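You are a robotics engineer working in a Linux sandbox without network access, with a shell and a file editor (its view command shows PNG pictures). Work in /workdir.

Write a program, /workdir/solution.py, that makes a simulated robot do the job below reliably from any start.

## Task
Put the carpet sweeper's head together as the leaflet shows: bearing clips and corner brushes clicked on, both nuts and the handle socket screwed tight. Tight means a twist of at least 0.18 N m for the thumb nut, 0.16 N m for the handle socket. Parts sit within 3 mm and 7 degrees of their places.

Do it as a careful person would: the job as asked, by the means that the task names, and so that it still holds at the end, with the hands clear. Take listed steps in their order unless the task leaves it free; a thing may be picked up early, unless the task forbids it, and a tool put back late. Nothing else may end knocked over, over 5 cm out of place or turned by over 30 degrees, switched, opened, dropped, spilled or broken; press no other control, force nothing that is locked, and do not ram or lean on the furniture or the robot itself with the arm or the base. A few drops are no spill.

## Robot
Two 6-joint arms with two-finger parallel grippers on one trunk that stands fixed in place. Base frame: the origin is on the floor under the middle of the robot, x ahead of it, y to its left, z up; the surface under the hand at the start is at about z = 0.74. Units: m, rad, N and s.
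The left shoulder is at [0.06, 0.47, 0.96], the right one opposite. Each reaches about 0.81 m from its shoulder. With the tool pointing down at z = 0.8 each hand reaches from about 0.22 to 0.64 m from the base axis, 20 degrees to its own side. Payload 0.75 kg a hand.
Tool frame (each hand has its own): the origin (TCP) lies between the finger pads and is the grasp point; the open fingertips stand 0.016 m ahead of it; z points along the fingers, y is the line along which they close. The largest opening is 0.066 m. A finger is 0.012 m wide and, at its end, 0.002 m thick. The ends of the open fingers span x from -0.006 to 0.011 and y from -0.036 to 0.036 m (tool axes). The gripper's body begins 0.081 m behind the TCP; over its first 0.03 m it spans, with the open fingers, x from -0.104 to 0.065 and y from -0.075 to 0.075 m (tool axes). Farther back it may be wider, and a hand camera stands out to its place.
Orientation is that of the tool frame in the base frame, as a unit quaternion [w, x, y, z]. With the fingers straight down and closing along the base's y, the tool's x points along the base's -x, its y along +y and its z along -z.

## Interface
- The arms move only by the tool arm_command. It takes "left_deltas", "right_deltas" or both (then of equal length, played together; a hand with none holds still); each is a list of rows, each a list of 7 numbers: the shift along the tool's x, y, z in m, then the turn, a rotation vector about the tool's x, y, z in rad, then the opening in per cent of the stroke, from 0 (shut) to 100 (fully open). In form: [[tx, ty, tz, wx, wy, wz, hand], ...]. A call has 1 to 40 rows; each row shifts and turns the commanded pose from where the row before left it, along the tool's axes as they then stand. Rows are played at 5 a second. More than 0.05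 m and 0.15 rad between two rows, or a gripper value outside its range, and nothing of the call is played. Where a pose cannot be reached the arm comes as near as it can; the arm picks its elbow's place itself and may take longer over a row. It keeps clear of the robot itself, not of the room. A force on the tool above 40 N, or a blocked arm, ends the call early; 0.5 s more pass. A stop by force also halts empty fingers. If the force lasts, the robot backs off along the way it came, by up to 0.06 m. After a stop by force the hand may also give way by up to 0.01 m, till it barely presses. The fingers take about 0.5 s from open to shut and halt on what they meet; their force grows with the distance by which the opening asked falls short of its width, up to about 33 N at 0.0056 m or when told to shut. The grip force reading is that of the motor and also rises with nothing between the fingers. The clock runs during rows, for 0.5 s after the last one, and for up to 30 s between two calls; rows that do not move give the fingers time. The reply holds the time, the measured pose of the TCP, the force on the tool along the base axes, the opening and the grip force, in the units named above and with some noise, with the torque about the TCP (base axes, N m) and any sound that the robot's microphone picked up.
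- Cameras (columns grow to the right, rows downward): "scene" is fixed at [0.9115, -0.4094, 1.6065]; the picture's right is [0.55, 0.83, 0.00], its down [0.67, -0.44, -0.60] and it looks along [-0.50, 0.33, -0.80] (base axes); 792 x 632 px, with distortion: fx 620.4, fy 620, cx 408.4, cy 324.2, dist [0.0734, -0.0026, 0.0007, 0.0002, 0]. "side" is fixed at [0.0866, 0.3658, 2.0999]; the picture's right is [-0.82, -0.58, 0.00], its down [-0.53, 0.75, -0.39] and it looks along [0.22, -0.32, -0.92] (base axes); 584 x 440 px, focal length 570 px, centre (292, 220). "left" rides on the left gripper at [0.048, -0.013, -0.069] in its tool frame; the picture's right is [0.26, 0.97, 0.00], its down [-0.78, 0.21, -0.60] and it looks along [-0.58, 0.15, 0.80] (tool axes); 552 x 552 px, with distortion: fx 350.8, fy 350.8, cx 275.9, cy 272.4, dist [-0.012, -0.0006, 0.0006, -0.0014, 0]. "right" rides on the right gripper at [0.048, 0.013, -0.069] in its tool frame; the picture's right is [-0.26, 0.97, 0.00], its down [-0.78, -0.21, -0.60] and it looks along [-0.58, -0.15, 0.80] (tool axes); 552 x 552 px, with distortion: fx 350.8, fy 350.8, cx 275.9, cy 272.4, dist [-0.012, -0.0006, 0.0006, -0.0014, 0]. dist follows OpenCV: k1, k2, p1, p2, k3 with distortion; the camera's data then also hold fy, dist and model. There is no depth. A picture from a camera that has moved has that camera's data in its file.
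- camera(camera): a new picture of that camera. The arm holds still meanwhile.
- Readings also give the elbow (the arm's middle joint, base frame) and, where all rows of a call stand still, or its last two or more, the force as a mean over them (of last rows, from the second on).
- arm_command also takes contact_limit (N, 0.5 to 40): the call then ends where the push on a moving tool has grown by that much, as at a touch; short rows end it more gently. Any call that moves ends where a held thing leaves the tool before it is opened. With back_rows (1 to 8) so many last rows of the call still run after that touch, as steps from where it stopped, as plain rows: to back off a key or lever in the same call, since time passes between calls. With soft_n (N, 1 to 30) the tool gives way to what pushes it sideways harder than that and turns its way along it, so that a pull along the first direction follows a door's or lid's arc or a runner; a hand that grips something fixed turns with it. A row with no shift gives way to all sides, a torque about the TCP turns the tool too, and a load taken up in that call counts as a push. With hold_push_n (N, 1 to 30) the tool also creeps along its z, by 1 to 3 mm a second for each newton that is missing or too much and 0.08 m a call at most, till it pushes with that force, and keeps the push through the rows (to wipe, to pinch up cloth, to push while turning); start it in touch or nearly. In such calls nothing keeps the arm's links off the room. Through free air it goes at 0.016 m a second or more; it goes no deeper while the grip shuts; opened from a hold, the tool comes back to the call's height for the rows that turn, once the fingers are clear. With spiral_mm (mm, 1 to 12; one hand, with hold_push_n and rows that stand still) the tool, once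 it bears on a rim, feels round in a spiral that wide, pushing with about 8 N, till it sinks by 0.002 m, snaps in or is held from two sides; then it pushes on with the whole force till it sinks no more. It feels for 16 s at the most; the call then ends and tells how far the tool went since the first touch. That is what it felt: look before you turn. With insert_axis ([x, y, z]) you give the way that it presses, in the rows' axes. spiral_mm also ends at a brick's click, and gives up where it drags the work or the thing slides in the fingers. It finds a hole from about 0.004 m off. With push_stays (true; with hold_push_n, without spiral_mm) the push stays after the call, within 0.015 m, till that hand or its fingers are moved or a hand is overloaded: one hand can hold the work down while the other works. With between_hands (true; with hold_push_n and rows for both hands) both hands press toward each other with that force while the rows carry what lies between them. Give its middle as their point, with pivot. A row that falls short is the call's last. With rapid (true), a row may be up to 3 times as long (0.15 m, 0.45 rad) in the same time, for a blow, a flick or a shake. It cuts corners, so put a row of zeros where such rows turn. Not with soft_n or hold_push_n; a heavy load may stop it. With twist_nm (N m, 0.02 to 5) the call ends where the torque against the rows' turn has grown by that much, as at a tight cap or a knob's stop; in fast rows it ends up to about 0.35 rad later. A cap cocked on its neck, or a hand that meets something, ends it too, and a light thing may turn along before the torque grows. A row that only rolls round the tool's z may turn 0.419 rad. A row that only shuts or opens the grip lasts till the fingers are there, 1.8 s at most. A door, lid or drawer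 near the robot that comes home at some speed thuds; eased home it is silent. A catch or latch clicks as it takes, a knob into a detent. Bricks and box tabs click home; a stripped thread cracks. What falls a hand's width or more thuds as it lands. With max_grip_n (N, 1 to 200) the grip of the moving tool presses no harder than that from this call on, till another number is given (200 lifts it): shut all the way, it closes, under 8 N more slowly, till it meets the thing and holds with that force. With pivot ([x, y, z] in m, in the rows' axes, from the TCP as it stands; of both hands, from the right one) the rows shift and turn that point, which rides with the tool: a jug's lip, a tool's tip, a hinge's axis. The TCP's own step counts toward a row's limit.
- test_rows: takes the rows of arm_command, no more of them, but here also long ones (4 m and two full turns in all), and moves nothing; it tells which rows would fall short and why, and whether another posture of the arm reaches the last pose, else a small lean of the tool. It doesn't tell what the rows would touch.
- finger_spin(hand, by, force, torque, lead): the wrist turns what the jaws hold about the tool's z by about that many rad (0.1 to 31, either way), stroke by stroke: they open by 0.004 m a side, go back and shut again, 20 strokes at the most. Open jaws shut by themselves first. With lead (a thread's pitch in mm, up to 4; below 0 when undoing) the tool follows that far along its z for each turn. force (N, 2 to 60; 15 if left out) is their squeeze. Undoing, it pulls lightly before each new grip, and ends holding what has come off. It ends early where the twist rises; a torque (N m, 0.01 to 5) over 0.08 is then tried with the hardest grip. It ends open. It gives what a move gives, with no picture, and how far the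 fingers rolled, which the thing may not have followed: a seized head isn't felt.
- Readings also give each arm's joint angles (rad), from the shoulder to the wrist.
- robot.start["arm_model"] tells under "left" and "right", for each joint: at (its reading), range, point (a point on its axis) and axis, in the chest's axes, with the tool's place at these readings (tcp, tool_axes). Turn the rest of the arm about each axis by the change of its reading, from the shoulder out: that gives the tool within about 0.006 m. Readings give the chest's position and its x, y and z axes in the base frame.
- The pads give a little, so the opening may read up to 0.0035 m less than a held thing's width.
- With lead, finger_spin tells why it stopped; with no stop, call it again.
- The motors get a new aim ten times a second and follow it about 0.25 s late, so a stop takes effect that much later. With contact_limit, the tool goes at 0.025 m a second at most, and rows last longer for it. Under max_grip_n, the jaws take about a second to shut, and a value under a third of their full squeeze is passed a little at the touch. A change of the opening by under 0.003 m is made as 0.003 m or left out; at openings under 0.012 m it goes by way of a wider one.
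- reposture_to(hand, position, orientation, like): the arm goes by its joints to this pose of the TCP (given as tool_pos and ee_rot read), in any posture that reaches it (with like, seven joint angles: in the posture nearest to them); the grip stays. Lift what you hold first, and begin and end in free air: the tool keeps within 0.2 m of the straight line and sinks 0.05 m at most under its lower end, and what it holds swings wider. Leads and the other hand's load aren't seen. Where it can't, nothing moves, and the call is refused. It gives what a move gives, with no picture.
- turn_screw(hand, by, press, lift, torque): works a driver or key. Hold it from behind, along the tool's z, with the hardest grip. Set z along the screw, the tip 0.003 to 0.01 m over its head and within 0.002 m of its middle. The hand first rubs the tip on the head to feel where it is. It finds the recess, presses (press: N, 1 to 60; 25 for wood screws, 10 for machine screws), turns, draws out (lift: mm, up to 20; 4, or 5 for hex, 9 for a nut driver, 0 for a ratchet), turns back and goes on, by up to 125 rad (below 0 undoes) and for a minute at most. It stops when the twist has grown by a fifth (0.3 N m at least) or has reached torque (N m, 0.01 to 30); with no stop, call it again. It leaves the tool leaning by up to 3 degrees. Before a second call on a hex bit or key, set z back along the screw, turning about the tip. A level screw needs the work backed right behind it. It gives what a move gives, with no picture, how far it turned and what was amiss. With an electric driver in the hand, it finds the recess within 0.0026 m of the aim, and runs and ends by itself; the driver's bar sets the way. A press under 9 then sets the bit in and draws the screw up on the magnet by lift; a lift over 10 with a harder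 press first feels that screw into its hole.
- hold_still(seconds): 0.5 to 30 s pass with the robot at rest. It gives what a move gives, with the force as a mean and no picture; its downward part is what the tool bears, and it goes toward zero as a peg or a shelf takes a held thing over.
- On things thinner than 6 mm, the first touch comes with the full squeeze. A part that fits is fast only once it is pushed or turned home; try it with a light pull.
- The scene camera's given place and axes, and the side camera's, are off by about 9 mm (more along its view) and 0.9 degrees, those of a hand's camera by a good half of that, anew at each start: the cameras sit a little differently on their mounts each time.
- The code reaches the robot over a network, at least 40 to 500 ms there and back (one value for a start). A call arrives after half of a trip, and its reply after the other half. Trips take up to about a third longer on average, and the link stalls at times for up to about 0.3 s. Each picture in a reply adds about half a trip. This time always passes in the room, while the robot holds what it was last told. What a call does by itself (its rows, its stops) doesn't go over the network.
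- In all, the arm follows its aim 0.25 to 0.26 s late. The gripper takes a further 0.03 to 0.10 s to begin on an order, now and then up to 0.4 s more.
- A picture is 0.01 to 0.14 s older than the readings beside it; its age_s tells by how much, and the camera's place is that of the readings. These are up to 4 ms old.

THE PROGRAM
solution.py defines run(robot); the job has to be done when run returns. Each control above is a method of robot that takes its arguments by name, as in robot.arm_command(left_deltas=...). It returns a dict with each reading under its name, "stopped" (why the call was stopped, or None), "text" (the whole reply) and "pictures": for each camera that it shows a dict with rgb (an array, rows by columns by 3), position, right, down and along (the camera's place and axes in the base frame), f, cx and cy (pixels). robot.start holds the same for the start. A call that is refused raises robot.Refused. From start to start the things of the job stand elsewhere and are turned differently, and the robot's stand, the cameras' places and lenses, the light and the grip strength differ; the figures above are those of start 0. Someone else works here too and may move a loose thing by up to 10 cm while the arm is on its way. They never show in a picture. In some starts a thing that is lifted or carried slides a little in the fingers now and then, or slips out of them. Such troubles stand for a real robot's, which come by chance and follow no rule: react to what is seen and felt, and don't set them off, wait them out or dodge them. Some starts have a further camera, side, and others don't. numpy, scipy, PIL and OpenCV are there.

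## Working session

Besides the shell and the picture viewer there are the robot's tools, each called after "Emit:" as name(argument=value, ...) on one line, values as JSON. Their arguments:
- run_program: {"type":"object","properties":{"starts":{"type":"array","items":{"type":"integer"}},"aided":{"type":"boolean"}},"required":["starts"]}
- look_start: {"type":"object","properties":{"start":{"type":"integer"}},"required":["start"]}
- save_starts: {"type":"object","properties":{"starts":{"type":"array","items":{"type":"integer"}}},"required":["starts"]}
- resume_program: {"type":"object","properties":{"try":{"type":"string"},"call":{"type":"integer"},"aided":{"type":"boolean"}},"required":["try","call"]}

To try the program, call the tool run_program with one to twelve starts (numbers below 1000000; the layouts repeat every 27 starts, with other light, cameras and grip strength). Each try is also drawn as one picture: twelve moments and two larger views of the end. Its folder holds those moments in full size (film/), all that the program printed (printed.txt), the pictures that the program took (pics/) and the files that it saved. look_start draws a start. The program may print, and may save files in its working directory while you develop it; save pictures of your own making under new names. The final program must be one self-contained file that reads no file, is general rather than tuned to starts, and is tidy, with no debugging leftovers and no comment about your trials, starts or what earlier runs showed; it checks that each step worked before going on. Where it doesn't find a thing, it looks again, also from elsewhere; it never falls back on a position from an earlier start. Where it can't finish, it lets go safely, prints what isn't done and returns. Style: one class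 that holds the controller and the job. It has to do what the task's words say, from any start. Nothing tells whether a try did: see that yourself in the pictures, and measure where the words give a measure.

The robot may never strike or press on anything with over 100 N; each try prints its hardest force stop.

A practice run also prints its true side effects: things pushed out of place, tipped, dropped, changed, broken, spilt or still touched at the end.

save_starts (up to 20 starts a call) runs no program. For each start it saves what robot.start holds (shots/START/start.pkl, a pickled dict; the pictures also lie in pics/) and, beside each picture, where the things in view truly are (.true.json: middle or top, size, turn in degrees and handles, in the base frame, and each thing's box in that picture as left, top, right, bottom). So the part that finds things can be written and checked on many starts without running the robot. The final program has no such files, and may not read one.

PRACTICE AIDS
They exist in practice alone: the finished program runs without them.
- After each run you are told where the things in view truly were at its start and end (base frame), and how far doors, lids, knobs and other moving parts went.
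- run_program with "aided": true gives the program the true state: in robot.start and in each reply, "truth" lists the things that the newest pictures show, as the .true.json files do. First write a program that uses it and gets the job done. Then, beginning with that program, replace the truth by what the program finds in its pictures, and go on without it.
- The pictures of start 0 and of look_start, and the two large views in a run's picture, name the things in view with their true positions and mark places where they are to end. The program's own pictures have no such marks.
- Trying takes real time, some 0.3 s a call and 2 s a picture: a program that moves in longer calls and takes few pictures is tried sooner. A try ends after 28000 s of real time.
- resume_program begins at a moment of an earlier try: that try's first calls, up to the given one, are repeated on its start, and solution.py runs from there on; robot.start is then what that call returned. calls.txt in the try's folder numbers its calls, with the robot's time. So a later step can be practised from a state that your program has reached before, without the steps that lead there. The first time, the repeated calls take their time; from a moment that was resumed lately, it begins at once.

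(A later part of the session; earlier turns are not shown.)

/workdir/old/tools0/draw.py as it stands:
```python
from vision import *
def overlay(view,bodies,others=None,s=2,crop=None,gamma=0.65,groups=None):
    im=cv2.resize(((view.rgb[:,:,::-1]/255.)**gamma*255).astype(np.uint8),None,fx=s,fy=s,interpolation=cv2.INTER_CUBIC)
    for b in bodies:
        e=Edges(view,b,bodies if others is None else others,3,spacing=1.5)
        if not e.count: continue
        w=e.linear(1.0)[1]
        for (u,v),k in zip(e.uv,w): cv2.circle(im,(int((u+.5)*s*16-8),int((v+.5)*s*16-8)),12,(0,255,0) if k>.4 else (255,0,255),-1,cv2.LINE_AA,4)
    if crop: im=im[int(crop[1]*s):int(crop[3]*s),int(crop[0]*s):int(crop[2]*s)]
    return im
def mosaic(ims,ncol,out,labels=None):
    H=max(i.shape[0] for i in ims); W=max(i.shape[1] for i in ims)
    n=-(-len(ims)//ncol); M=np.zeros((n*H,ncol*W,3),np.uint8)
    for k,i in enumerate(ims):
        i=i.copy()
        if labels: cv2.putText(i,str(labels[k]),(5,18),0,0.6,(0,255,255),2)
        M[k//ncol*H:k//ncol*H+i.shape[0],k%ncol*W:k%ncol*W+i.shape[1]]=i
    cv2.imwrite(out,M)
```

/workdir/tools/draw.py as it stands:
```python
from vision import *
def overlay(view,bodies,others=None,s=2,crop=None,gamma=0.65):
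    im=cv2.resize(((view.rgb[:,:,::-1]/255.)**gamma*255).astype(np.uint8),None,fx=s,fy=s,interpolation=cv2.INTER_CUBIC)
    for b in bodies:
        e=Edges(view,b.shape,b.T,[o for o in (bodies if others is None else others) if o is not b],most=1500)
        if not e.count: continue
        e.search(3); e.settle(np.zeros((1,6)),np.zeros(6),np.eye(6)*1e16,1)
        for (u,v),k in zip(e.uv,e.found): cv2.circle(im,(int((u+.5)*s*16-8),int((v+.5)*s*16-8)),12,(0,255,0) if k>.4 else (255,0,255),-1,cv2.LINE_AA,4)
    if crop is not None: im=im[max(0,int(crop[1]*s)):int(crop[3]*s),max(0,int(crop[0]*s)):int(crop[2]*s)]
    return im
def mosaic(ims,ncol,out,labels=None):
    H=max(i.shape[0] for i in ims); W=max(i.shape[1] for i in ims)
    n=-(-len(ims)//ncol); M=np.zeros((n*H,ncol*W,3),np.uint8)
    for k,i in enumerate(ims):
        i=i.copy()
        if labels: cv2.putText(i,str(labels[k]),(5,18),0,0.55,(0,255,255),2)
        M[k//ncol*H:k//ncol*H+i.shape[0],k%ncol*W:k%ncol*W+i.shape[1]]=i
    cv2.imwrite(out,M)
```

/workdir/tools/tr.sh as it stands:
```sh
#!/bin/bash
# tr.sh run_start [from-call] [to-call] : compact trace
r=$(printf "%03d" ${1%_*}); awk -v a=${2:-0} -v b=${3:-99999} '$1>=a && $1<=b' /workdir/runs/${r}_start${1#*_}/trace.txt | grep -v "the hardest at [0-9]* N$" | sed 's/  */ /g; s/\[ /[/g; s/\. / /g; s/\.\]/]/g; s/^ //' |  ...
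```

```bash
cd /workdir; cat src/sight.py src/seek.py src/detect.py
```

```text
from scipy.spatial.transform import Rotation
from belief import *
from vision import *
from models import *
from detect import *

HANDS = ('right', 'left')
LENS = {hand: pose([0.0478, s * 0.0128, -0.0692], rot(rotvec(np.array(
    [[-s * 0.2557, 0.9667, 0], [-0.776, -s * 0.205, -0.5966], [-0.5766, -s * 0.1535, 0.8025]]).T)))
    for hand, s in zip(HANDS, (1, -1))}


class Sight:
    def __init__(self, robot):
        self.robot, self.reply, self.belief = robot, robot.start, Belief()
        self.focus = self.missed_at = None
        self.rng = np.random.default_rng(0)
        reset = self.belief.reset
        self.board = Body('board', np.eye(4), shape=SHAPES['board'])
        place = pose([-0.56, 0.025, -0.748])
        vague = spread([0.07, 0.07, 0.006], [0.003, 0.003, 0.05])
        self.base = reset(Body('base', place), carried(place) @ vague @ carried(place).T)
        self.room = Body('room', np.eye(4), shape=SHAPES['room'])
        self.platform = Body('platform', np.eye(4), self.base, SHAPES['platform'])
        self.frame = reset(Body('frame', np.eye(4), shape=SHAPES['frame']), spread([7e-4, 7e-4, 2e-4], [0.001, 0.001, 0.005]))
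        self.arm, self.lens, self.palm, self.fingers = {}, {}, {}, {}
        self.parts = [reset(Part(name), spread(0.1, 1)) for name, kind in KINDS.items() for _ in kind.seats]
        for hand in HANDS:
            arm = self.arm[hand] = reset(Arm(hand, self.base, ik(hand, self.measured(hand))), Arm.DOUBT)
            self.lens[hand] = reset(Body('lens', LENS[hand], arm), spread([0.0035, 0.0035, 0.006], 0.006))
            self.palm[hand] = Body('palm', np.eye(4), arm, SHAPES['palm'])
            self.fingers[hand] = [Body('finger', np.eye(4), arm, SHAPES[side]) for side in BOTH]
        self.take(robot.start)

    def measured(self, hand):
        return pose(self.reply[hand + '_tool_pos'], quat_matrix(self.reply[hand + '_ee_rot']))

    def listen(self, reply):
        """Counts the clicks that the part in focus makes."""
        if self.focus:
            self.focus.clicks += sum(reply['text'].partition('heard:')[2].count(sound) for sound in ('snap', 'click'))
        return reply

    def take(self, reply):
        """Takes in the readings of a reply."""
        self.reply = self.listen(reply)
        for hand in HANDS:
            self.belief.move(self.arm[hand], ik(hand, self.measured(hand)))
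            for finger, side in zip(self.fingers[hand], BOTH):
                finger.local = pose([0, side * reply[hand + '_width'] / 2, 0])
        return reply

    def bodies(self):
        hands = [body for hand in HANDS for body in (*self.fingers[hand], self.palm[hand])]
        return [self.board, self.frame, *(part for part in self.parts if part.known), *hands, self.room, self.platform]

    def picture(self, hand):
        return View(self.listen(self.robot.camera(camera=hand))['pictures'][hand], self.lens[hand])

    def align(self, view, body, least=0.3, slack=None, loose=None):
        """Corrects the belief by the body's edges, if enough of them are found; gives their share.

        With slack, the body (or else the loose one) may have been moved by about that much, if that fits clearly better.
        """
        J, others = self.belief.jacobian(body, view.lens), [b for b in self.bodies() if b is not body]
        before = J @ self.belief.P @ J.T + spread(1.5e-4, 0.001)
        step, after, support = view.fit(body, others, before)
        if slack is not None and support is not None:
            share = J[:, self.belief.at[loose or body]]
            wider = before + share @ slack @ share.T
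            moved = view.fit(body, others, wider)
            if (moved[2] or 0) > max(support + (0.12 if loose else 0.04), least):
                self.belief.loosen(loose or body, slack)
                before, (step, after, support) = wider, moved
        if support is not None and support > least:
            self.belief.update(J, before, step, after)
        return support

    def find_lens(self, view, hand):
        """Finds how the camera sits on its mount from the outline of the fingers."""
        shifts = np.mgrid[-12:12.1:1.5, -12:12.1:1.5, -18:18.1:3].reshape(3, -1).T / 1000
        grey, score = cv2.GaussianBlur(view.hue[..., 2], (0, 0), 1.5), 0
        for finger in self.fingers[hand]:
            edges = Edges(view, finger.shape, finger.T, self.fingers[hand], most=60)
            out = edges.normal * np.diff((edges.sides() != DARK) * 1.0, axis=0).T
            uv = view.pixels(edges.X - shifts[:, None])
            score += np.clip(sample(grey, uv + 4 * out) - sample(grey, uv - 4 * out), -0.2, 0.4).sum(1)
        J = self.belief.jacobian(view.lens, self.arm[hand])[:3]
        self.belief.measure(J, shifts[score.argmax()], np.diag([0.002, 0.002, 0.003]) ** 2)
        for finger in self.fingers[hand]:
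            self.align(view, finger)

    def guess_board(self, view, hand, doubt):
        """The step, within a doubt, by which the board agrees best with the colours of its mat and of the frame."""
        uv = view.grid(14)
        uv = uv[np.isinf(view.cast(self.fingers[hand], view.rays(uv))[0])]
        like = np.exp(likeness(sample(view.hue, uv)[:, None], np.arange(12)))
        shares = np.full((3, 12), 0.02)
        shares[0, [TABLE, DARK, MAT]], shares[1, MAT], shares[2, [DARK, MAT]] = (0.6, 0.2, 0.003), 0.8, (0.7, 0.1)
        worth = np.log(like @ shares.T / like.sum(1, keepdims=True) + 0.01)
        centre, width, rays, eye = np.zeros(6), 2 * doubt, view.rays(uv), view.T[:3, 3]
        for count in (1500, 600) + (300,) * 8:
            steps = self.rng.multivariate_normal(centre, width, count)
            R = Rotation.from_rotvec(steps[:, 3:]).as_matrix()
            d, e = rays @ R, (eye - steps[:, None, :3]) @ R
            mat, top = (np.abs(e[..., :2] + d[..., :2] * (z - e[..., 2:]) / np.minimum(d[..., 2:], -0.01) - [x, 0])
                        for x, z in ((-0.06, 0), (0, 0.025)))
            area = np.where((top < (0.098, 0.107)).all(2), 2, (mat < (0.18, 0.44)).all(2))
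            score = worth[np.arange(len(uv)), area].sum(1) / 6 - ((steps @ np.linalg.inv(doubt)) * steps).sum(1) / 2
            best = steps[np.argsort(-score)[:40]]
            centre, width = best.mean(0), 1.3 * np.cov(best.T) + 0.1 * width
        return centre

    def find_board(self, view, hand, least=0.45):
        """Searches a view widely for the board and the frame. If they agree better than least, the arm is placed anew by them."""
        J, arm = self.belief.jacobian(self.board, view.lens), self.arm[hand]
        play = J[:, self.belief.at[arm]] @ arm.DOUBT @ J[:, self.belief.at[arm]].T
        doubt, others = J @ self.belief.P @ J.T + play, self.bodies()[2:]

        def fit(T):
            for name, slack in (('rig', play / 2 + spread(0.004, 0.01)), ('rig', spread(0.003, 0.015)), ('frame', spread(0.001, 0.005))):
                step, _, support = view.fit(Body('', T, shape=SHAPES[name]), others, slack)
                T = T @ step_of(step)
            return (support or 0) * (Edges(view, self.frame.shape, T, others).count > 100), T

        steps = [self.guess_board(view, hand, doubt), np.zeros(6), *self.rng.multivariate_normal(np.zeros(6), doubt, 8)]
        support, T = max((fit(step_of(step)) for step in steps), key=lambda found: found[0])
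        if support > least:
            self.belief.loosen(arm, arm.DOUBT / 4)
            self.belief.loosen(self.base, self.shove())
            camera = inv(T) @ view.T
            for _ in range(2):
                self.belief.measure(self.belief.jacobian(view.lens), gap(view.T, camera), spread(0.002, 0.005))
            self.align(view, self.board)
            self.align(view, self.frame)
        return support > least

    def orient(self, hand):
        """Takes a first picture with a hand, and tells whether that shows where the hand stands."""
        view = self.picture(hand)
        self.find_lens(view, hand)
        return self.find_board(view, hand)

    def shove(self):
        """By how much the base may seem to have moved when the board was pushed."""
        return carried(self.base.T) @ spread([0.003, 0.003, 5e-4], [0.001, 0.001, 0.008]) @ carried(self.base.T).T

    def see(self, hand):
        """Takes a picture and corrects the belief by all that it shows."""
        view = self.picture(hand)
        if self.reply[hand + '_width'] > 0.02:
            for finger in self.fingers[hand]:
                self.align(view, finger, 0.45)
        board = self.align(view, self.board, 0.6)
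        if (board or 1) <= 0.6:
            board = self.align(view, self.board, 0.4, self.shove(), self.base)
        frame = self.align(view, self.frame, 0.4)
        agreement = max(board or 0, frame or 0)
        view.placed = frame is not None and agreement < 0.55 and self.find_board(view, hand, max(0.5, agreement + 0.08)) or agreement > 0.4
        for part in sorted((part for part in self.parts if part.known), key=lambda part: -part.shape.radius):
            self.belief.loosen(part, spread(5e-5, 5e-4))
            self.track(view, part)
        return view

    def track(self, view, part):
        """Follows a part in a view. The socket's seams tell which way round it lies."""
        slack = None
        if part.parent in self.arm.values():
            slack = carried(part.local) @ spread([0.003, 2e-4, 0.003], [0.01, 0.12, 0.01]) @ carried(part.local).T
        elif part.threaded:
            slack = spread([3e-4, 3e-4, 0.003], 0.002, part.T)
        elif part is self.focus:
            slack = spread([0.003, 0.003, 0.001], [0.03, 0.03, 0.08], part.T)
        before, part.support = part.support, self.align(view, part, 0.4 if part.parent else 0.48, slack)
        if part.parent in self.arm.values() and (part.support or 1) < max((before or 0) - 0.1, 0.5):
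            self.swivel(view, part, slack)
        if (part.support or 0) > 0.48 and not part.parent:
            self.settle(part)
            if part.kind == 'socket':
                turned = part.T @ pose(R=rx(np.pi))
                part.sense += view.seams(part.T) - view.seams(turned)
                if part.sense < 0:
                    part.local, part.sense = turned, -part.sense
                    self.belief.reset(part, spread(0.001, 0.02))

    def swivel(self, view, part, slack):
        """Looks whether a held part has swung round between the fingers."""
        pinch, others = pose([0.003, 0, 0.012]), [body for body in self.bodies() if body is not part]
        turned = [pinch @ pose(R=ry(angle)) @ inv(pinch) @ part.local for angle in (-0.7, -0.35, 0.35, 0.7)]
        fits = [view.fit(Body('', local, part.parent, part.shape), others, slack) for local in turned]
        (step, _, support), local = max(zip(fits, turned), key=lambda pair: pair[0][2] or 0)
        if (support or 0) > max(part.support + 0.08, 0.5):
            part.local = local @ step_of(step)
            self.belief.reset(part, slack / 4 + spread(1e-4, 0.001))
            part.support = self.align(view, part, 0.4)

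    def settle(self, part):
        """A part that seems to lie about flat on the mat or on the table does lie flat there."""
        flat = lying_flat(part.kind, part.T, 0.0025)
        if flat is not None:
            rows = np.kron(np.eye(2), flat[:3, :3])[2:5]
            self.belief.measure(rows @ self.belief.jacobian(part), rows @ gap(part.T, flat), np.diag([2e-4, 0.004, 0.004]) ** 2)

    def adopt(self, part, T, view, doubt=0.002):
        """Takes the part to lie at T, where the view shows it."""
        part.parent, part.local, part.known, part.sense = None, T, True, 0.0
        self.belief.reset(part, spread(doubt, min(25, 1 / part.shape.radius) * doubt))
        self.settle(part)
        self.track(view, part)

    def choose(self, pool, lost):
        """Gives each lost part the best of the pool's poses that no other part takes up."""
        chosen = {}
        for grade, kind, T in sorted(pool, key=lambda entry: -entry[0]):
            part = next((part for part in lost if part.kind == kind and part not in chosen), None)
            body = Body(kind, T, shape=SHAPES[kind])
            taken = [other for _, other in chosen.values()] + [other for other in self.parts if other.known]
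            if part and grade > 0.75 and not any(body.overlaps(other) for other in taken):
                chosen[part] = grade, body
        return chosen

    def within(self, P, anywhere):
        """Whether points are over the table where parts are laid out, or anywhere over it."""
        mat = np.abs(P[..., :2] - [-0.06, 0])
        P = apply(inv(self.room.T), P)
        table = (P[..., 0] > -0.29) & (P[..., 0] < np.where(anywhere & (np.abs(P[..., 1]) > 0.27), 0.3, 0.132)) & (P[..., 1] > -0.66) & (P[..., 1] < (0.66 if anywhere else 0.46))
        return table | np.all(mat < [0.19, 0.45], axis=-1)

    def stock(self, view, pool, lost, anywhere):
        """Adds to the pool where the view may show the lost parts, the large ones first."""
        for large in (True, False):
            kinds = {part.kind for part in lost if (part.shape.radius > 0.04 or part.kind == 'wheel') == large}
            if kinds:
                found = [body for _, body in self.choose(pool, lost).values() if body.kind not in kinds and not large]
                search = Search(view, self.bodies() + found, self.missed_at is not None)
                for kind in sorted(kinds):
                    for cradle in (T for T in KINDS[kind].cradles if view.shows(view.project(T[:3, 3]))):
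                        grade, T = search.grade(kind, cradle)
                        if grade > 0.7 + 0.16 * search.fallen and math.dist(T[:3, 3], cradle[:3, 3]) < 0.005:
                            pool.append((grade + 0.3, kind, cradle))
                    for seat in (T for T in KINDS[kind].seats if search.fallen and view.shows(view.project(T[:3, 3]))):
                        for height in (0, KINDS[kind].entry / 2):
                            grade, T = search.grade(kind, pose([0, 0, height]) @ self.frame.T @ seat)
                            pool.append((grade, kind, T))
                    if anywhere or KINDS[kind].stands:
                        pool += [(grade, kind, T) for grade, T in search.find(kind, lambda P: self.within(P, anywhere))]
from plan import *


class Seek(Plan):
    def look_at(self, point, distance, along=-UP):
        """A view of the point by the hand that gets there best; None if neither gets one that shows where it is."""
        options = [self.viewpoint(hand, point, distance, unit(along)) for hand in HANDS if not self.load(hand)]
        for cost, hand, q in sorted(options, key=lambda option: option[0]):
            if cost < np.inf:
                self.opening[hand] = OPEN
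                with contextlib.suppress(Trouble):
                    self.travel(hand, q)
                    if (view := self.see(hand)).placed:
                        return view

    def lost(self):
        return [part for part in self.parts if not part.known]

    def examine(self, kind, T):
        """Looks closely, from up to three sides, at where a part of this kind seems to be, and adopts what lies there."""
        radius, point, searches, pool = SHAPES[kind].radius, T[:3, 3], [], []
        kinds = sorted({part.kind for part in self.lost() if part.kind == kind or max(radius, part.shape.radius) < 0.035})
        side = np.array([0.8, 0.6 * np.sign(-point[1] - 0.05), 0])
        for enough in (1.3, 1.1, 0.85):
            view = self.look_at(point, 0.13 + 1.2 * radius, 0.45 * side - UP)
            side = rz(2.2) @ side
            if view is None or not kinds:
                continue
            searches.append(Search(view, self.bodies(), self.missed_at is not None))
            pool += [(kind, T)] * (kind in kinds) + [(name, found[1]) for name in kinds for found in searches[-1].find(
                name, lambda P: np.linalg.norm((P - point)[..., :2], axis=-1) < radius + 0.025, 2, 3)]
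            graded = []
            for name, pose_found in pool:
                fits = [search.grade(name, pose_found) for search in searches]
                graded.append((np.mean([fit[0] for fit in fits]), name, fits[-1][1]))
            chosen = self.choose(graded, self.lost())
            if not chosen and len(searches) > 1 or max((entry[0] for entry in graded), default=0) < 0.45:
                return
            for part, (grade, body) in list(chosen.items())[:1]:
                if grade > enough:
                    return self.adopt(part, body.T, view)

    def seek(self, near=None):
        """Looks over the table for the lost parts, from near a point on; then closer and from other sides."""
        for distance, anywhere, along in ((0.3, near is not None, [0.15, 0, -1]), (0.25, True, [0.3, 0.4, -1]), (0.2, True, [0, -0.4, -1])):
            spots = np.mgrid[-0.27:0.3:0.03, -0.63:0.64:0.03, :1].reshape(3, -1).T
            spots = spots[self.within(spots, anywhere)]
            centre = np.array([-0.1, -0.25, 0]) if near is None else near * [1, 1, 0]
            while len(spots) and self.lost():
                first = spots[(np.linalg.norm(spots - centre, axis=1) - 3 * np.minimum(on_mat(spots) + 0.05, 0)).argmin()]
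                middle = spots[np.linalg.norm(spots - first, axis=1) < distance / 2].mean(0)
                view = self.look_at(middle, distance, along)
                seen = (np.linalg.norm(spots - middle, axis=1) < 0.06) | np.all(spots == first, axis=1)
                if view:
                    rays, uv = spots + 0.01 * UP - view.T[:3, 3], view.project(spots)
                    hidden = view.cast([body for body in self.bodies() if body.parent in self.arm.values()], rays, -0.006)[0] < 1
                    seen |= ~hidden & np.all(np.abs(uv - view.c) < 0.43 * view.size, axis=1) & (np.linalg.norm(rays, axis=1) < 1.5 * distance)
                    self.take_stock(view, anywhere)
                spots = spots[~seen]
        if self.lost():
            raise Trouble(f'the {self.lost()[0].kind} is not to be found')

    def take_stock(self, view, anywhere):
        """Adopts the lost parts that the view shows in their cradles, and examines the others that it may show."""
        pool, loose = [], []
        self.stock(view, pool, self.lost(), anywhere)
        for part, (grade, body) in self.choose(pool, self.lost()).items():
            if any(T is body.local for T in KINDS[part.kind].cradles):
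                self.adopt(part, body.T, view, 0.0007)
            else:
                loose.append(body)
        for body in loose:
            if not any(body.overlaps(part) for part in self.parts if part.known):
                self.examine(body.kind, body.T)
import copy
from vision import *
from models import *


def floor(kind, point):
    """The height of what a part lies on at a point: the yoke's two blocks, the mat or the table."""
    if kind == 'yoke' and np.all(np.abs(point - KINDS[kind].cradles[0][:3, 3])[:2] < [0.025, 0.07]):
        return 0.0098
    return 0 if on_mat(point) > 0 else -0.008


def lying_flat(kind, T, within):
    """The pose in which a part near T lies flat on its floor; None if that is too far from T."""
    shape, rests = SHAPES[kind], [rest for rest, _ in KINDS[kind].rests if KINDS[kind].stands and np.abs(rest[2]).max() > 0.9999]
    ups = np.array([rest[2] @ turn[:3, :3] for rest in rests for turn in KINDS[kind].turns]).reshape(-1, 3)
    if np.max(ups @ T[2, :3], initial=0) > 0.98:
        R = rot(np.cross(T[:3, :3] @ ups[np.argmax(ups @ T[2, :3])], UP)) @ T[:3, :3]
        flat = shape.resting(R, [*T[:2, 3], floor(kind, T[:3, 3])])
        if np.abs(apply(flat - T, shape.corners)[:, 2]).max() < within:
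            return flat


class Search:
    """Looks in a view for parts, among what the known bodies don't explain. Odd poses are likelier if a part has fallen."""

    def __init__(self, view, bodies, fallen=False):
        self.fallen = fallen
        self.view, self.bodies, self.maps = copy.copy(view), [Body(body.kind, body.T, shape=body.shape) for body in bodies], {}
        self.view.lens = Body('lens', view.T)
        rays = view.rays(view.grid(4))
        depth, colour = view.cast(bodies, rays)
        rows = len(range(2, view.size[1], 4))
        self.depth = np.minimum(depth, 5).reshape(rows, -1)
        self.spot = view.T[:3, 3] + rays.reshape(rows, -1, 3) * self.depth[..., None]
        self.like = [likeness(view.hue, c) for c in range(GLARE)]
        for c in (YELLOW, BRASS):
            self.like[c] = np.maximum(self.like[c], likeness(view.hue, GLARE))
        self.known = np.max(self.like, axis=0) - 2
        for c in np.unique(colour):
            where = cv2.dilate((colour == c).reshape(rows, -1).astype(np.uint8), np.ones((2, 2)))
            where = cv2.resize(where, tuple(view.size), interpolation=cv2.INTER_NEAREST) > 0
            self.known[where] = np.maximum(self.known, self.like[c])[where]
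        self.like[ANY] = np.max(self.like[DARK:], axis=0) - 1

    def odds(self, colour):
        """For each pixel, how much better this colour explains it than the known bodies do."""
        if colour not in self.maps:
            self.maps[colour] = np.clip(self.like[colour] - self.known, 0 if colour == BRISTLE else -2, 2)
        return self.maps[colour]

    def paint(self, kind, T, shifts):
        """How well the colours suit a part at T, moved by each of the shifts in pixels: 1 at best."""
        view, shape = self.view, SHAPES[kind]
        corners = view.project(apply(T, shape.corners))
        uv = corners.min(0) + np.ptp(corners, axis=0) * (np.mgrid[-3:19, -3:19].reshape(2, -1).T + 0.5) / 16
        depth, colour = view.cast([Body(kind, T, shape=shape)], view.rays(uv))
        inside = np.isfinite(depth)
        rim = (cv2.dilate(inside.reshape(22, 22).astype(np.uint8), np.ones((5, 5))).ravel() > 0) & ~inside
        at = uv + shifts[:, None]
        cell = np.clip(at // 4, 0, np.array(self.depth.shape[::-1]) - 1).astype(int)
        seen = view.shows(at) & (rim | (self.depth[cell[..., 1], cell[..., 0]] > depth - 0.015))
        worth = -1.3 * rim * np.maximum(sample(self.odds(KINDS[kind].colour), at), 0)
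        for c in np.unique(colour[inside]):
            k = inside & (colour == c)
            worth[:, k] = sample(self.odds(c), at[:, k])
        return (worth * seen).sum(1) / (2 * inside.sum() + 1)

    def seeds(self, kind, wanted):
        """Pixels around which there is most of the part's colour, and the height of what lies behind them."""
        size = np.sort(SHAPES[kind].high - SHAPES[kind].low) * self.view.f[0] / np.median(self.depth) / 4
        heat = cv2.resize(np.maximum(self.odds(KINDS[kind].colour), -0.3), self.depth.shape[::-1], interpolation=cv2.INTER_AREA)
        heat = cv2.GaussianBlur(heat, (0, 0), min(0.28 * math.sqrt(size[1] * size[2]), 20))
        peaks = np.argwhere((heat == cv2.dilate(heat, np.ones((5, 5)))) & (heat > 0.12) & wanted(self.spot) & (self.spot[..., 2] < 0.1))
        return [(peak[::-1] * 4.0 + 2, self.spot[(*peak, 2)]) for peak in sorted(peaks, key=lambda peak: -heat[tuple(peak)])]

    def guesses(self, kind, seed, level):
        """Poses in which the part may lie around a pixel, for each of its ways to rest or to lean; the best first."""
        view, shape, eye = self.view, SHAPES[kind], self.view.T[:3, 3]

        def placed(uv, R, top):
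            ray = view.rays(uv[None])[0]
            top = floor(kind, placed(uv, R, 0)[:3, 3]) if top is None else top
            return pose(eye + ray * (top - (shape.corners @ R[2]).min() - eye[2]) / min(ray[2], -0.1), R)

        ways = [(rest, period, np.eye(3), None if level < 0.03 else level) for rest, period in KINDS[kind].rests]
        point = placed(seed, ways[0][0], 0)[:3, 3]
        if abs(on_mat(point) + shape.radius / 3) < 0.6 * shape.radius + 0.006:
            outward = unit([on_mat(point) - on_mat(point + 1e-4 * axis) for axis in np.eye(3)])
            most = math.asin(min(0.8, 0.02 / shape.radius))
            ways += [(*ways[0][:2], rot(np.cross(UP, outward) * tilt), -0.008) for tilt in np.linspace(most, 0.1, int(most / 0.14) + 1)]
        for rest, period, lean, top in ways:
            found = []
            for yaw in range(0, max(period, 1), 20 if shape.radius < 0.05 else 10):
                R, uv = lean @ rz(math.radians(yaw)) @ rest, seed
                for reach in (0.6, 0.15):
                    T = placed(uv, R, top)
                    shifts = np.mgrid[-3:4, -3:4].reshape(2, -1).T / 3 * reach * shape.radius * view.f / math.dist(eye, T[:3, 3])
                    scores = self.paint(kind, T, shifts)
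                    uv = uv + shifts[scores.argmax()]
                found.append((scores.max(), placed(uv, R, top)))
            yield sorted(found, key=lambda guess: -guess[0])

    def find(self, kind, wanted, count=3, care=2):
        """Likely poses of such a part at the wanted spots, each after its grade; the best first."""
        found = []
        for seed, level in self.seeds(kind, wanted)[:count]:
            guesses = [guess for way in self.guesses(kind, seed, level) for guess in way[:care]]
            least = max(0.03, max(guess[0] for guess in guesses) - 0.15 * care)
            graded = [self.grade(kind, T) for score, T in guesses if score > least]
            found += sorted(graded, key=lambda g: -g[0])[:care - 1]
        return sorted(found, key=lambda g: -g[0])

    def grade(self, kind, T):
        """Fits a part near T. Its grade is the sum of how well its edges and its colours agree, each up to 1.

        Away from the mat's edge, lying flat is likelier than any other pose. A nut's collar has more edges to show than its top.
        """
        shape, flat = SHAPES[kind], lying_flat(kind, T, 0.002)
        slack = 0.002 + 0.03 * shape.radius
        leans = abs(on_mat(T[:3, 3])) < shape.radius and abs(KINDS[kind].rests[0][0][2] @ T[2, :3]) > 0.55
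        tries = [(T, spread([slack, slack, 0.0015], [0.07, 0.07, 0.1], T), 0.04 if leans or self.fallen and flat is None else 0.2)]
        if flat is not None:
            tries.append((flat, spread([slack, slack, 6e-4], [0.008, 0.008, 0.1], flat), 0))
        graded = []
        for T, doubt, odd in tries:
            step, _, support = self.view.fit(Body(kind, T, shape=shape), self.bodies, doubt)
            T = T @ step_of(step)
            collar = 0.15 * (kind == 'nut' and T[2, 2] < -0.7)
            graded.append(((support or 0) + self.paint(kind, T, np.zeros((1, 2)))[0] - odd + collar, T))
        return max(graded, key=lambda g: g[0])
```

```bash
cd /workdir; W=190 tools/tr.sh 38_110 150 230
```

```text
150 289 see r b0.70 f0.75 brush s0.67 [-103 -292.9 35.4] t3 in hand [2.3 -0.1 16.6]
151 291 shift r miss [-0.7 0.3 -0.9] F [3 1 3] w16.8 
152 291 see r b0.72 f0.77 brush s0.67 [-106.6 -289.7 15 ] t1 in hand [2.2 -0.2 16.8]
153 293 shift r miss [0.1 0.3 0 ] F [2 1 6] w16.8 
153 293 release brush@[-106 -290 10]t0 r>[-106 -290 11]
154 294 grip r 28.0 -> 27.8
155 296 shift r miss [0.3 0.3 1 ] F [-2 -1 -6] w27.8 
156 296 see r b0.72 f0.76 brush s0.76 [-105.9 -289.4 11 ] t0
156 296 plan nut@[-247 -38 3]t40 r>[38 -170 7] lean 10 30 goal tilt 0 cpu 0.9
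156 296 pick nut@[-247 -38 3]t40 r>[38 -170 7]
159 303 see r b0.74 f0.00 nut s0.79 [-247.3 -38.2 3.4] t41
160 306 shift r miss [0 -0.9 -0 ] F [-1 1 4] w41.8 
161 306 see r b0.76 f0.00 nut s0.74 [-247.3 -38.2 3.5] t40
162 307 shift r miss [-0.7 0.1 0.3] F [-5 -7 3] w41.8 
163 307 see r b0.78 f0.00 nut s0.73 [-247.3 -38.1 3.5] t40
164 309 grip r 0.0 -> 25.6
165 311 shift r miss [0.7 1.3 0.8] F [2 2 -7] w25.6 
165 311 put nut@[-246 -35 39]t41 r>[38 -170 7]
168 319 see r b0.71 f0.75 nut s0.77 [38.2 -169.9 32.3] t1 in hand [1.4 -0 13.6]
169 321 shift r miss [0.9 0 0.9] F [2 1 3] w25.6 
170 321 see r b0.77 f0.77 nut s0.77 [38.8 -170.3 12.4] t0 in hand [1.5 -0 13.6]
171 323 shift r miss [-0.1 -0.1 0.1] F [3 2 2] w25.6 
171 323 release nut@[38 -170 7]t0 r>[38 -170 7]
172 324 grip r 36.0 -> 35.5
173 326 shift r miss [-0.4 0.3 0.8] F [10 6 -5] w35.5 
174 326 see r b0.73 f0.75 nut s0.77 [37.6 -170 7.1] t0
174 326 plan nut@[-239 109 7]t0 r>[-26 -162 7] lean 15 15 goal tilt 0 cpu 0.8
174 326 pick nut@[-239 109 7]t0 r>[-26 -162 7]
177 333 see r b0.75 f0.84 nut s0.79 [-239.2 109.2 7.1] t0
178 336 shift r miss [-0.4 0.1 -1 ] F [-3 -3 3] w41.6 
179 336 see r b0.71 f0.00 nut s0.76 [-239.1 109.1 7.2] t0
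180 338 shift r miss [-0.3 0.3 -0.2] F [-0 0 3] w41.6 
181 338 see r b0.71 f0.00 nut s0.75 [-239.1 109.1 7.2] t0
182 339 grip r 0.0 -> 25.3
183 341 shift r miss [-0 -0.5 0.1] F [-0 0 -6] w25.0 
183 341 put nut@[-239 109 32]t0 r>[-26 -162 7]
186 346 see r b0.74 f0.70 nut s0.79 [-25.5 -162.5 33 ] t1 in hand [-0.1 0.1 13.4]
187 348 shift r miss [-0.9 -0.5 -1.3] F [-0 -0 3] w25.0 
188 348 see r b0.72 f0.58 nut s0.76 [-26.7 -162.5 10.9] t0 in hand [-0.1 0.1 13.3]
189 350 shift r miss [-0.3 -0.1 0.6] F [-3 -1 6] w25.0 
189 350 release nut@[-26 -162 7]t0 r>[-26 -162 7]
190 351 grip r 36.0 -> 36.0
191 353 shift r miss [-0.6 -0.4 -0.2] F [0 -1 -5] w36.0 
192 353 see r b0.74 f0.66 nut s0.78 [-26.3 -162.3 7.2] t0
192 353 == step 2 call 192
195 357 see r b0.70 f0.00 nut s0.00 [-26.2 -162.3 7.2] t0
196 359 shift r miss [-0 -0 0.4] F [3 1 4] w41.0 
197 359 see r b0.67 f0.00 nut s0.00 [-26.2 -162.3 7.2] t0
198 361 shift r miss [-1.2 -0.4 -2.3] F [-6 -2 2] w41.0 
199 361 see r b0.70 f0.00 nut s0.00 [-26.2 -162.3 7.2] t0
200 363 grip r 0.0 -> 30.7
203 367 see l b0.51 f0.00 nut s0.00 [-26.2 -162.3 7.2] t0 pan:0.12 comb:0.01 comb:0.30 hood:0.09
204 369 shift l miss [9.7 0.9 18.4] F [2 4 25] w33.4 
205 369 see l b0.31 f0.00 nut s0.00 [-26.2 -162.3 7.2] t0 pan:0.10 comb:0.01 comb:0.20 hood:0.15
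206 371 !! arm_command stopped in row 5 (left hand): the force on the tool passed its limit at 53 N (the readings are from after the stop)
207 372 TROUBLE stopped in row 5 (left hand): the force on the tool passed its limit at 53 N (the readings are from after the stop); the commanded pose is now the measured one
207 372 withdraw
209 374 grip r 38.7 -> 38.7
210 376 shift r miss [1.4 0.5 1.7] F [4 2 -5] w38.7 
212 380 shift l miss [0.2 -0.5 1.6] F [0 -1 -5] w33.9 
212 380 seek [-133 -579 4]
215 382 see r b0.70 f0.00 nut s0.00 [-26.2 -162.3 7.2] t0
216 384 shift r miss [-1 -0.6 -1.1] F [-1 0 3] w41.8 
217 384 see r b0.66 f0.00 nut s0.00 [-26.2 -162.3 7.2] t0
218 386 shift r miss [0.2 -0 -0.1] F [1 0 4] w41.8 
219 386 see r b0.68 f0.00 nut s0.00 [-26.2 -162.3 7.2] t0
220 387 grip r 0.0 -> 30.9
223 389 see l b0.37 f0.00 nut s0.00 [-26.2 -162.3 7.2] t0 pan:0.13 comb:0.03 comb:0.40 hood:0.07
224 391 shift l miss [-0.2 0.7 10.1] F [-5 4 22] w31.8 
225 391 see l b0.34 f0.00 nut s0.00 [-26.2 -162.3 7.2] t0 pan:0.16 comb:0.03 comb:0.25 hood:0.27
226 393 !! arm_command stopped in row 5 (left hand): the force on the tool passed its limit at 50 N (the readings are from after the stop)
227 395 TROUBLE stopped in row 5 (left hand): the force on the tool passed its limit at 50 N (the readings are from after the stop); the commanded pose is now the measured one
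227 395 withdraw
229 397 grip r 39.0 -> 38.9
230 399 shift r miss [0.8 0 1.2] F [-0 1 -5] w38.9 
```

```bash
cd /workdir; W=190 tools/tr.sh 38_110 0 150 | grep -E " l |see l|== |TROUBLE|orient|board" | head -50; python tools/snap.py -n 3 -s 450 38_110:203,205,223
```

```text
39 78 see l b0.47 f0.23 clip:0.06 wheel:0.29 wheel:0.19 yoke:0.11
52 105 see l b0.36 f0.20 yoke:0.11 nut:0.09
63 131 see l b0.04 f0.04 comb:0.16
76 159 see l b0.68 f0.65 
79 166 see l b0.51 f0.00 
82 170 see l b0.68 f0.80 
85 175 see l b0.41 f0.68 
85 175 == step 1 call 85
88 180 see l b0.78 f0.00 pan s0.68 [-254.4 379.6 20.6] t13
89 183 shift l miss [-0 0.4 0.2] F [-3 2 4] w28.0 
90 183 see l b0.83 f0.00 pan s0.68 [-254.5 379.5 20.7] t13
91 184 shift l miss [0 -0.2 -1.1] F [1 -1 4] w28.0 
92 184 see l b0.82 f0.00 pan s0.67 [-254.6 379.5 20.8] t13
93 186 grip l 0.0 -> 10.9
94 188 shift l miss [0.6 -0.6 0.5] F [0 0 -6] w10.9 
97 196 see l b0.64 f0.00 pan s0.61 [-198.5 5.5 47.6] t1 in hand [-0.5 -0.1 22.4]
98 198 shift l miss [-1.3 1.7 -2.1] F [-2 3 3] w10.9 
99 198 see l b0.73 f0.00 pan s0.59 [-195.7 7.6 25.6] t0 in hand [-0.4 -0.1 22.5]
100 200 shift l miss [-0 -1.3 0.4] F [-7 12 2] w10.9 
101 201 grip l 21.6 -> 21.9
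102 203 shift l miss [0.9 -0.9 2.4] F [0 0 -6] w21.9 
103 203 see l b0.74 f0.00 pan s0.62 [-194 4.5 23 ] t1
106 212 TROUBLE the socket is not where it was
```

View /workdir/v/a.png

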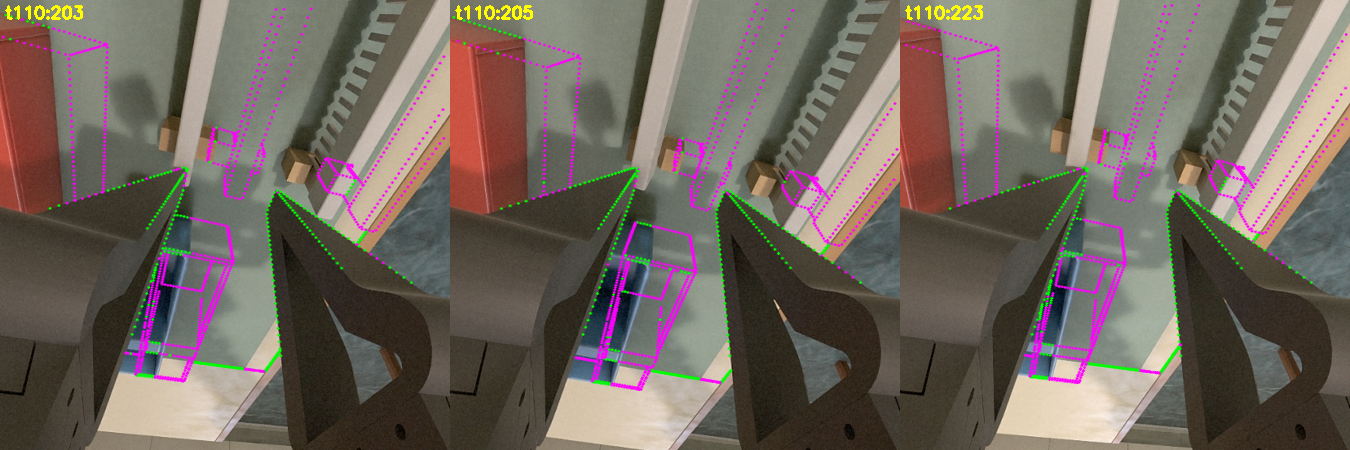

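```bash
cd /workdir; ls runs/038_start110/snap | sort -n | head -60 | tr '\n' ' '; python tools/snap.py -n 4 -s 400 38_110:39,52,63,76,79,82,85,88
```

```text
step1.pkl step2.pkl 3.pkl 4.pkl 8.pkl 11.pkl 14.pkl 17.pkl 20.pkl 23.pkl 26.pkl 29.pkl 32.pkl 35.pkl 39.pkl 43.pkl 46.pkl 49.pkl 52.pkl 56.pkl 59.pkl 63.pkl 67.pkl 70.pkl 73.pkl 76.pkl 79.pkl 82.pkl 85.pkl 88.pkl 90.pkl 92.pkl 97.pkl 99.pkl 103.pkl 106.pkl 112.pkl 115.pkl 118.pkl 120.pkl 122.pkl 124.pkl 130.pkl 132.pkl 136.pkl 139.pkl 141.pkl 143.pkl 145.pkl 150.pkl 152.pkl 156.pkl 159.pkl 161.pkl 163.pkl 168.pkl 170.pkl 174.pkl 177.pkl 179.pkl 
```

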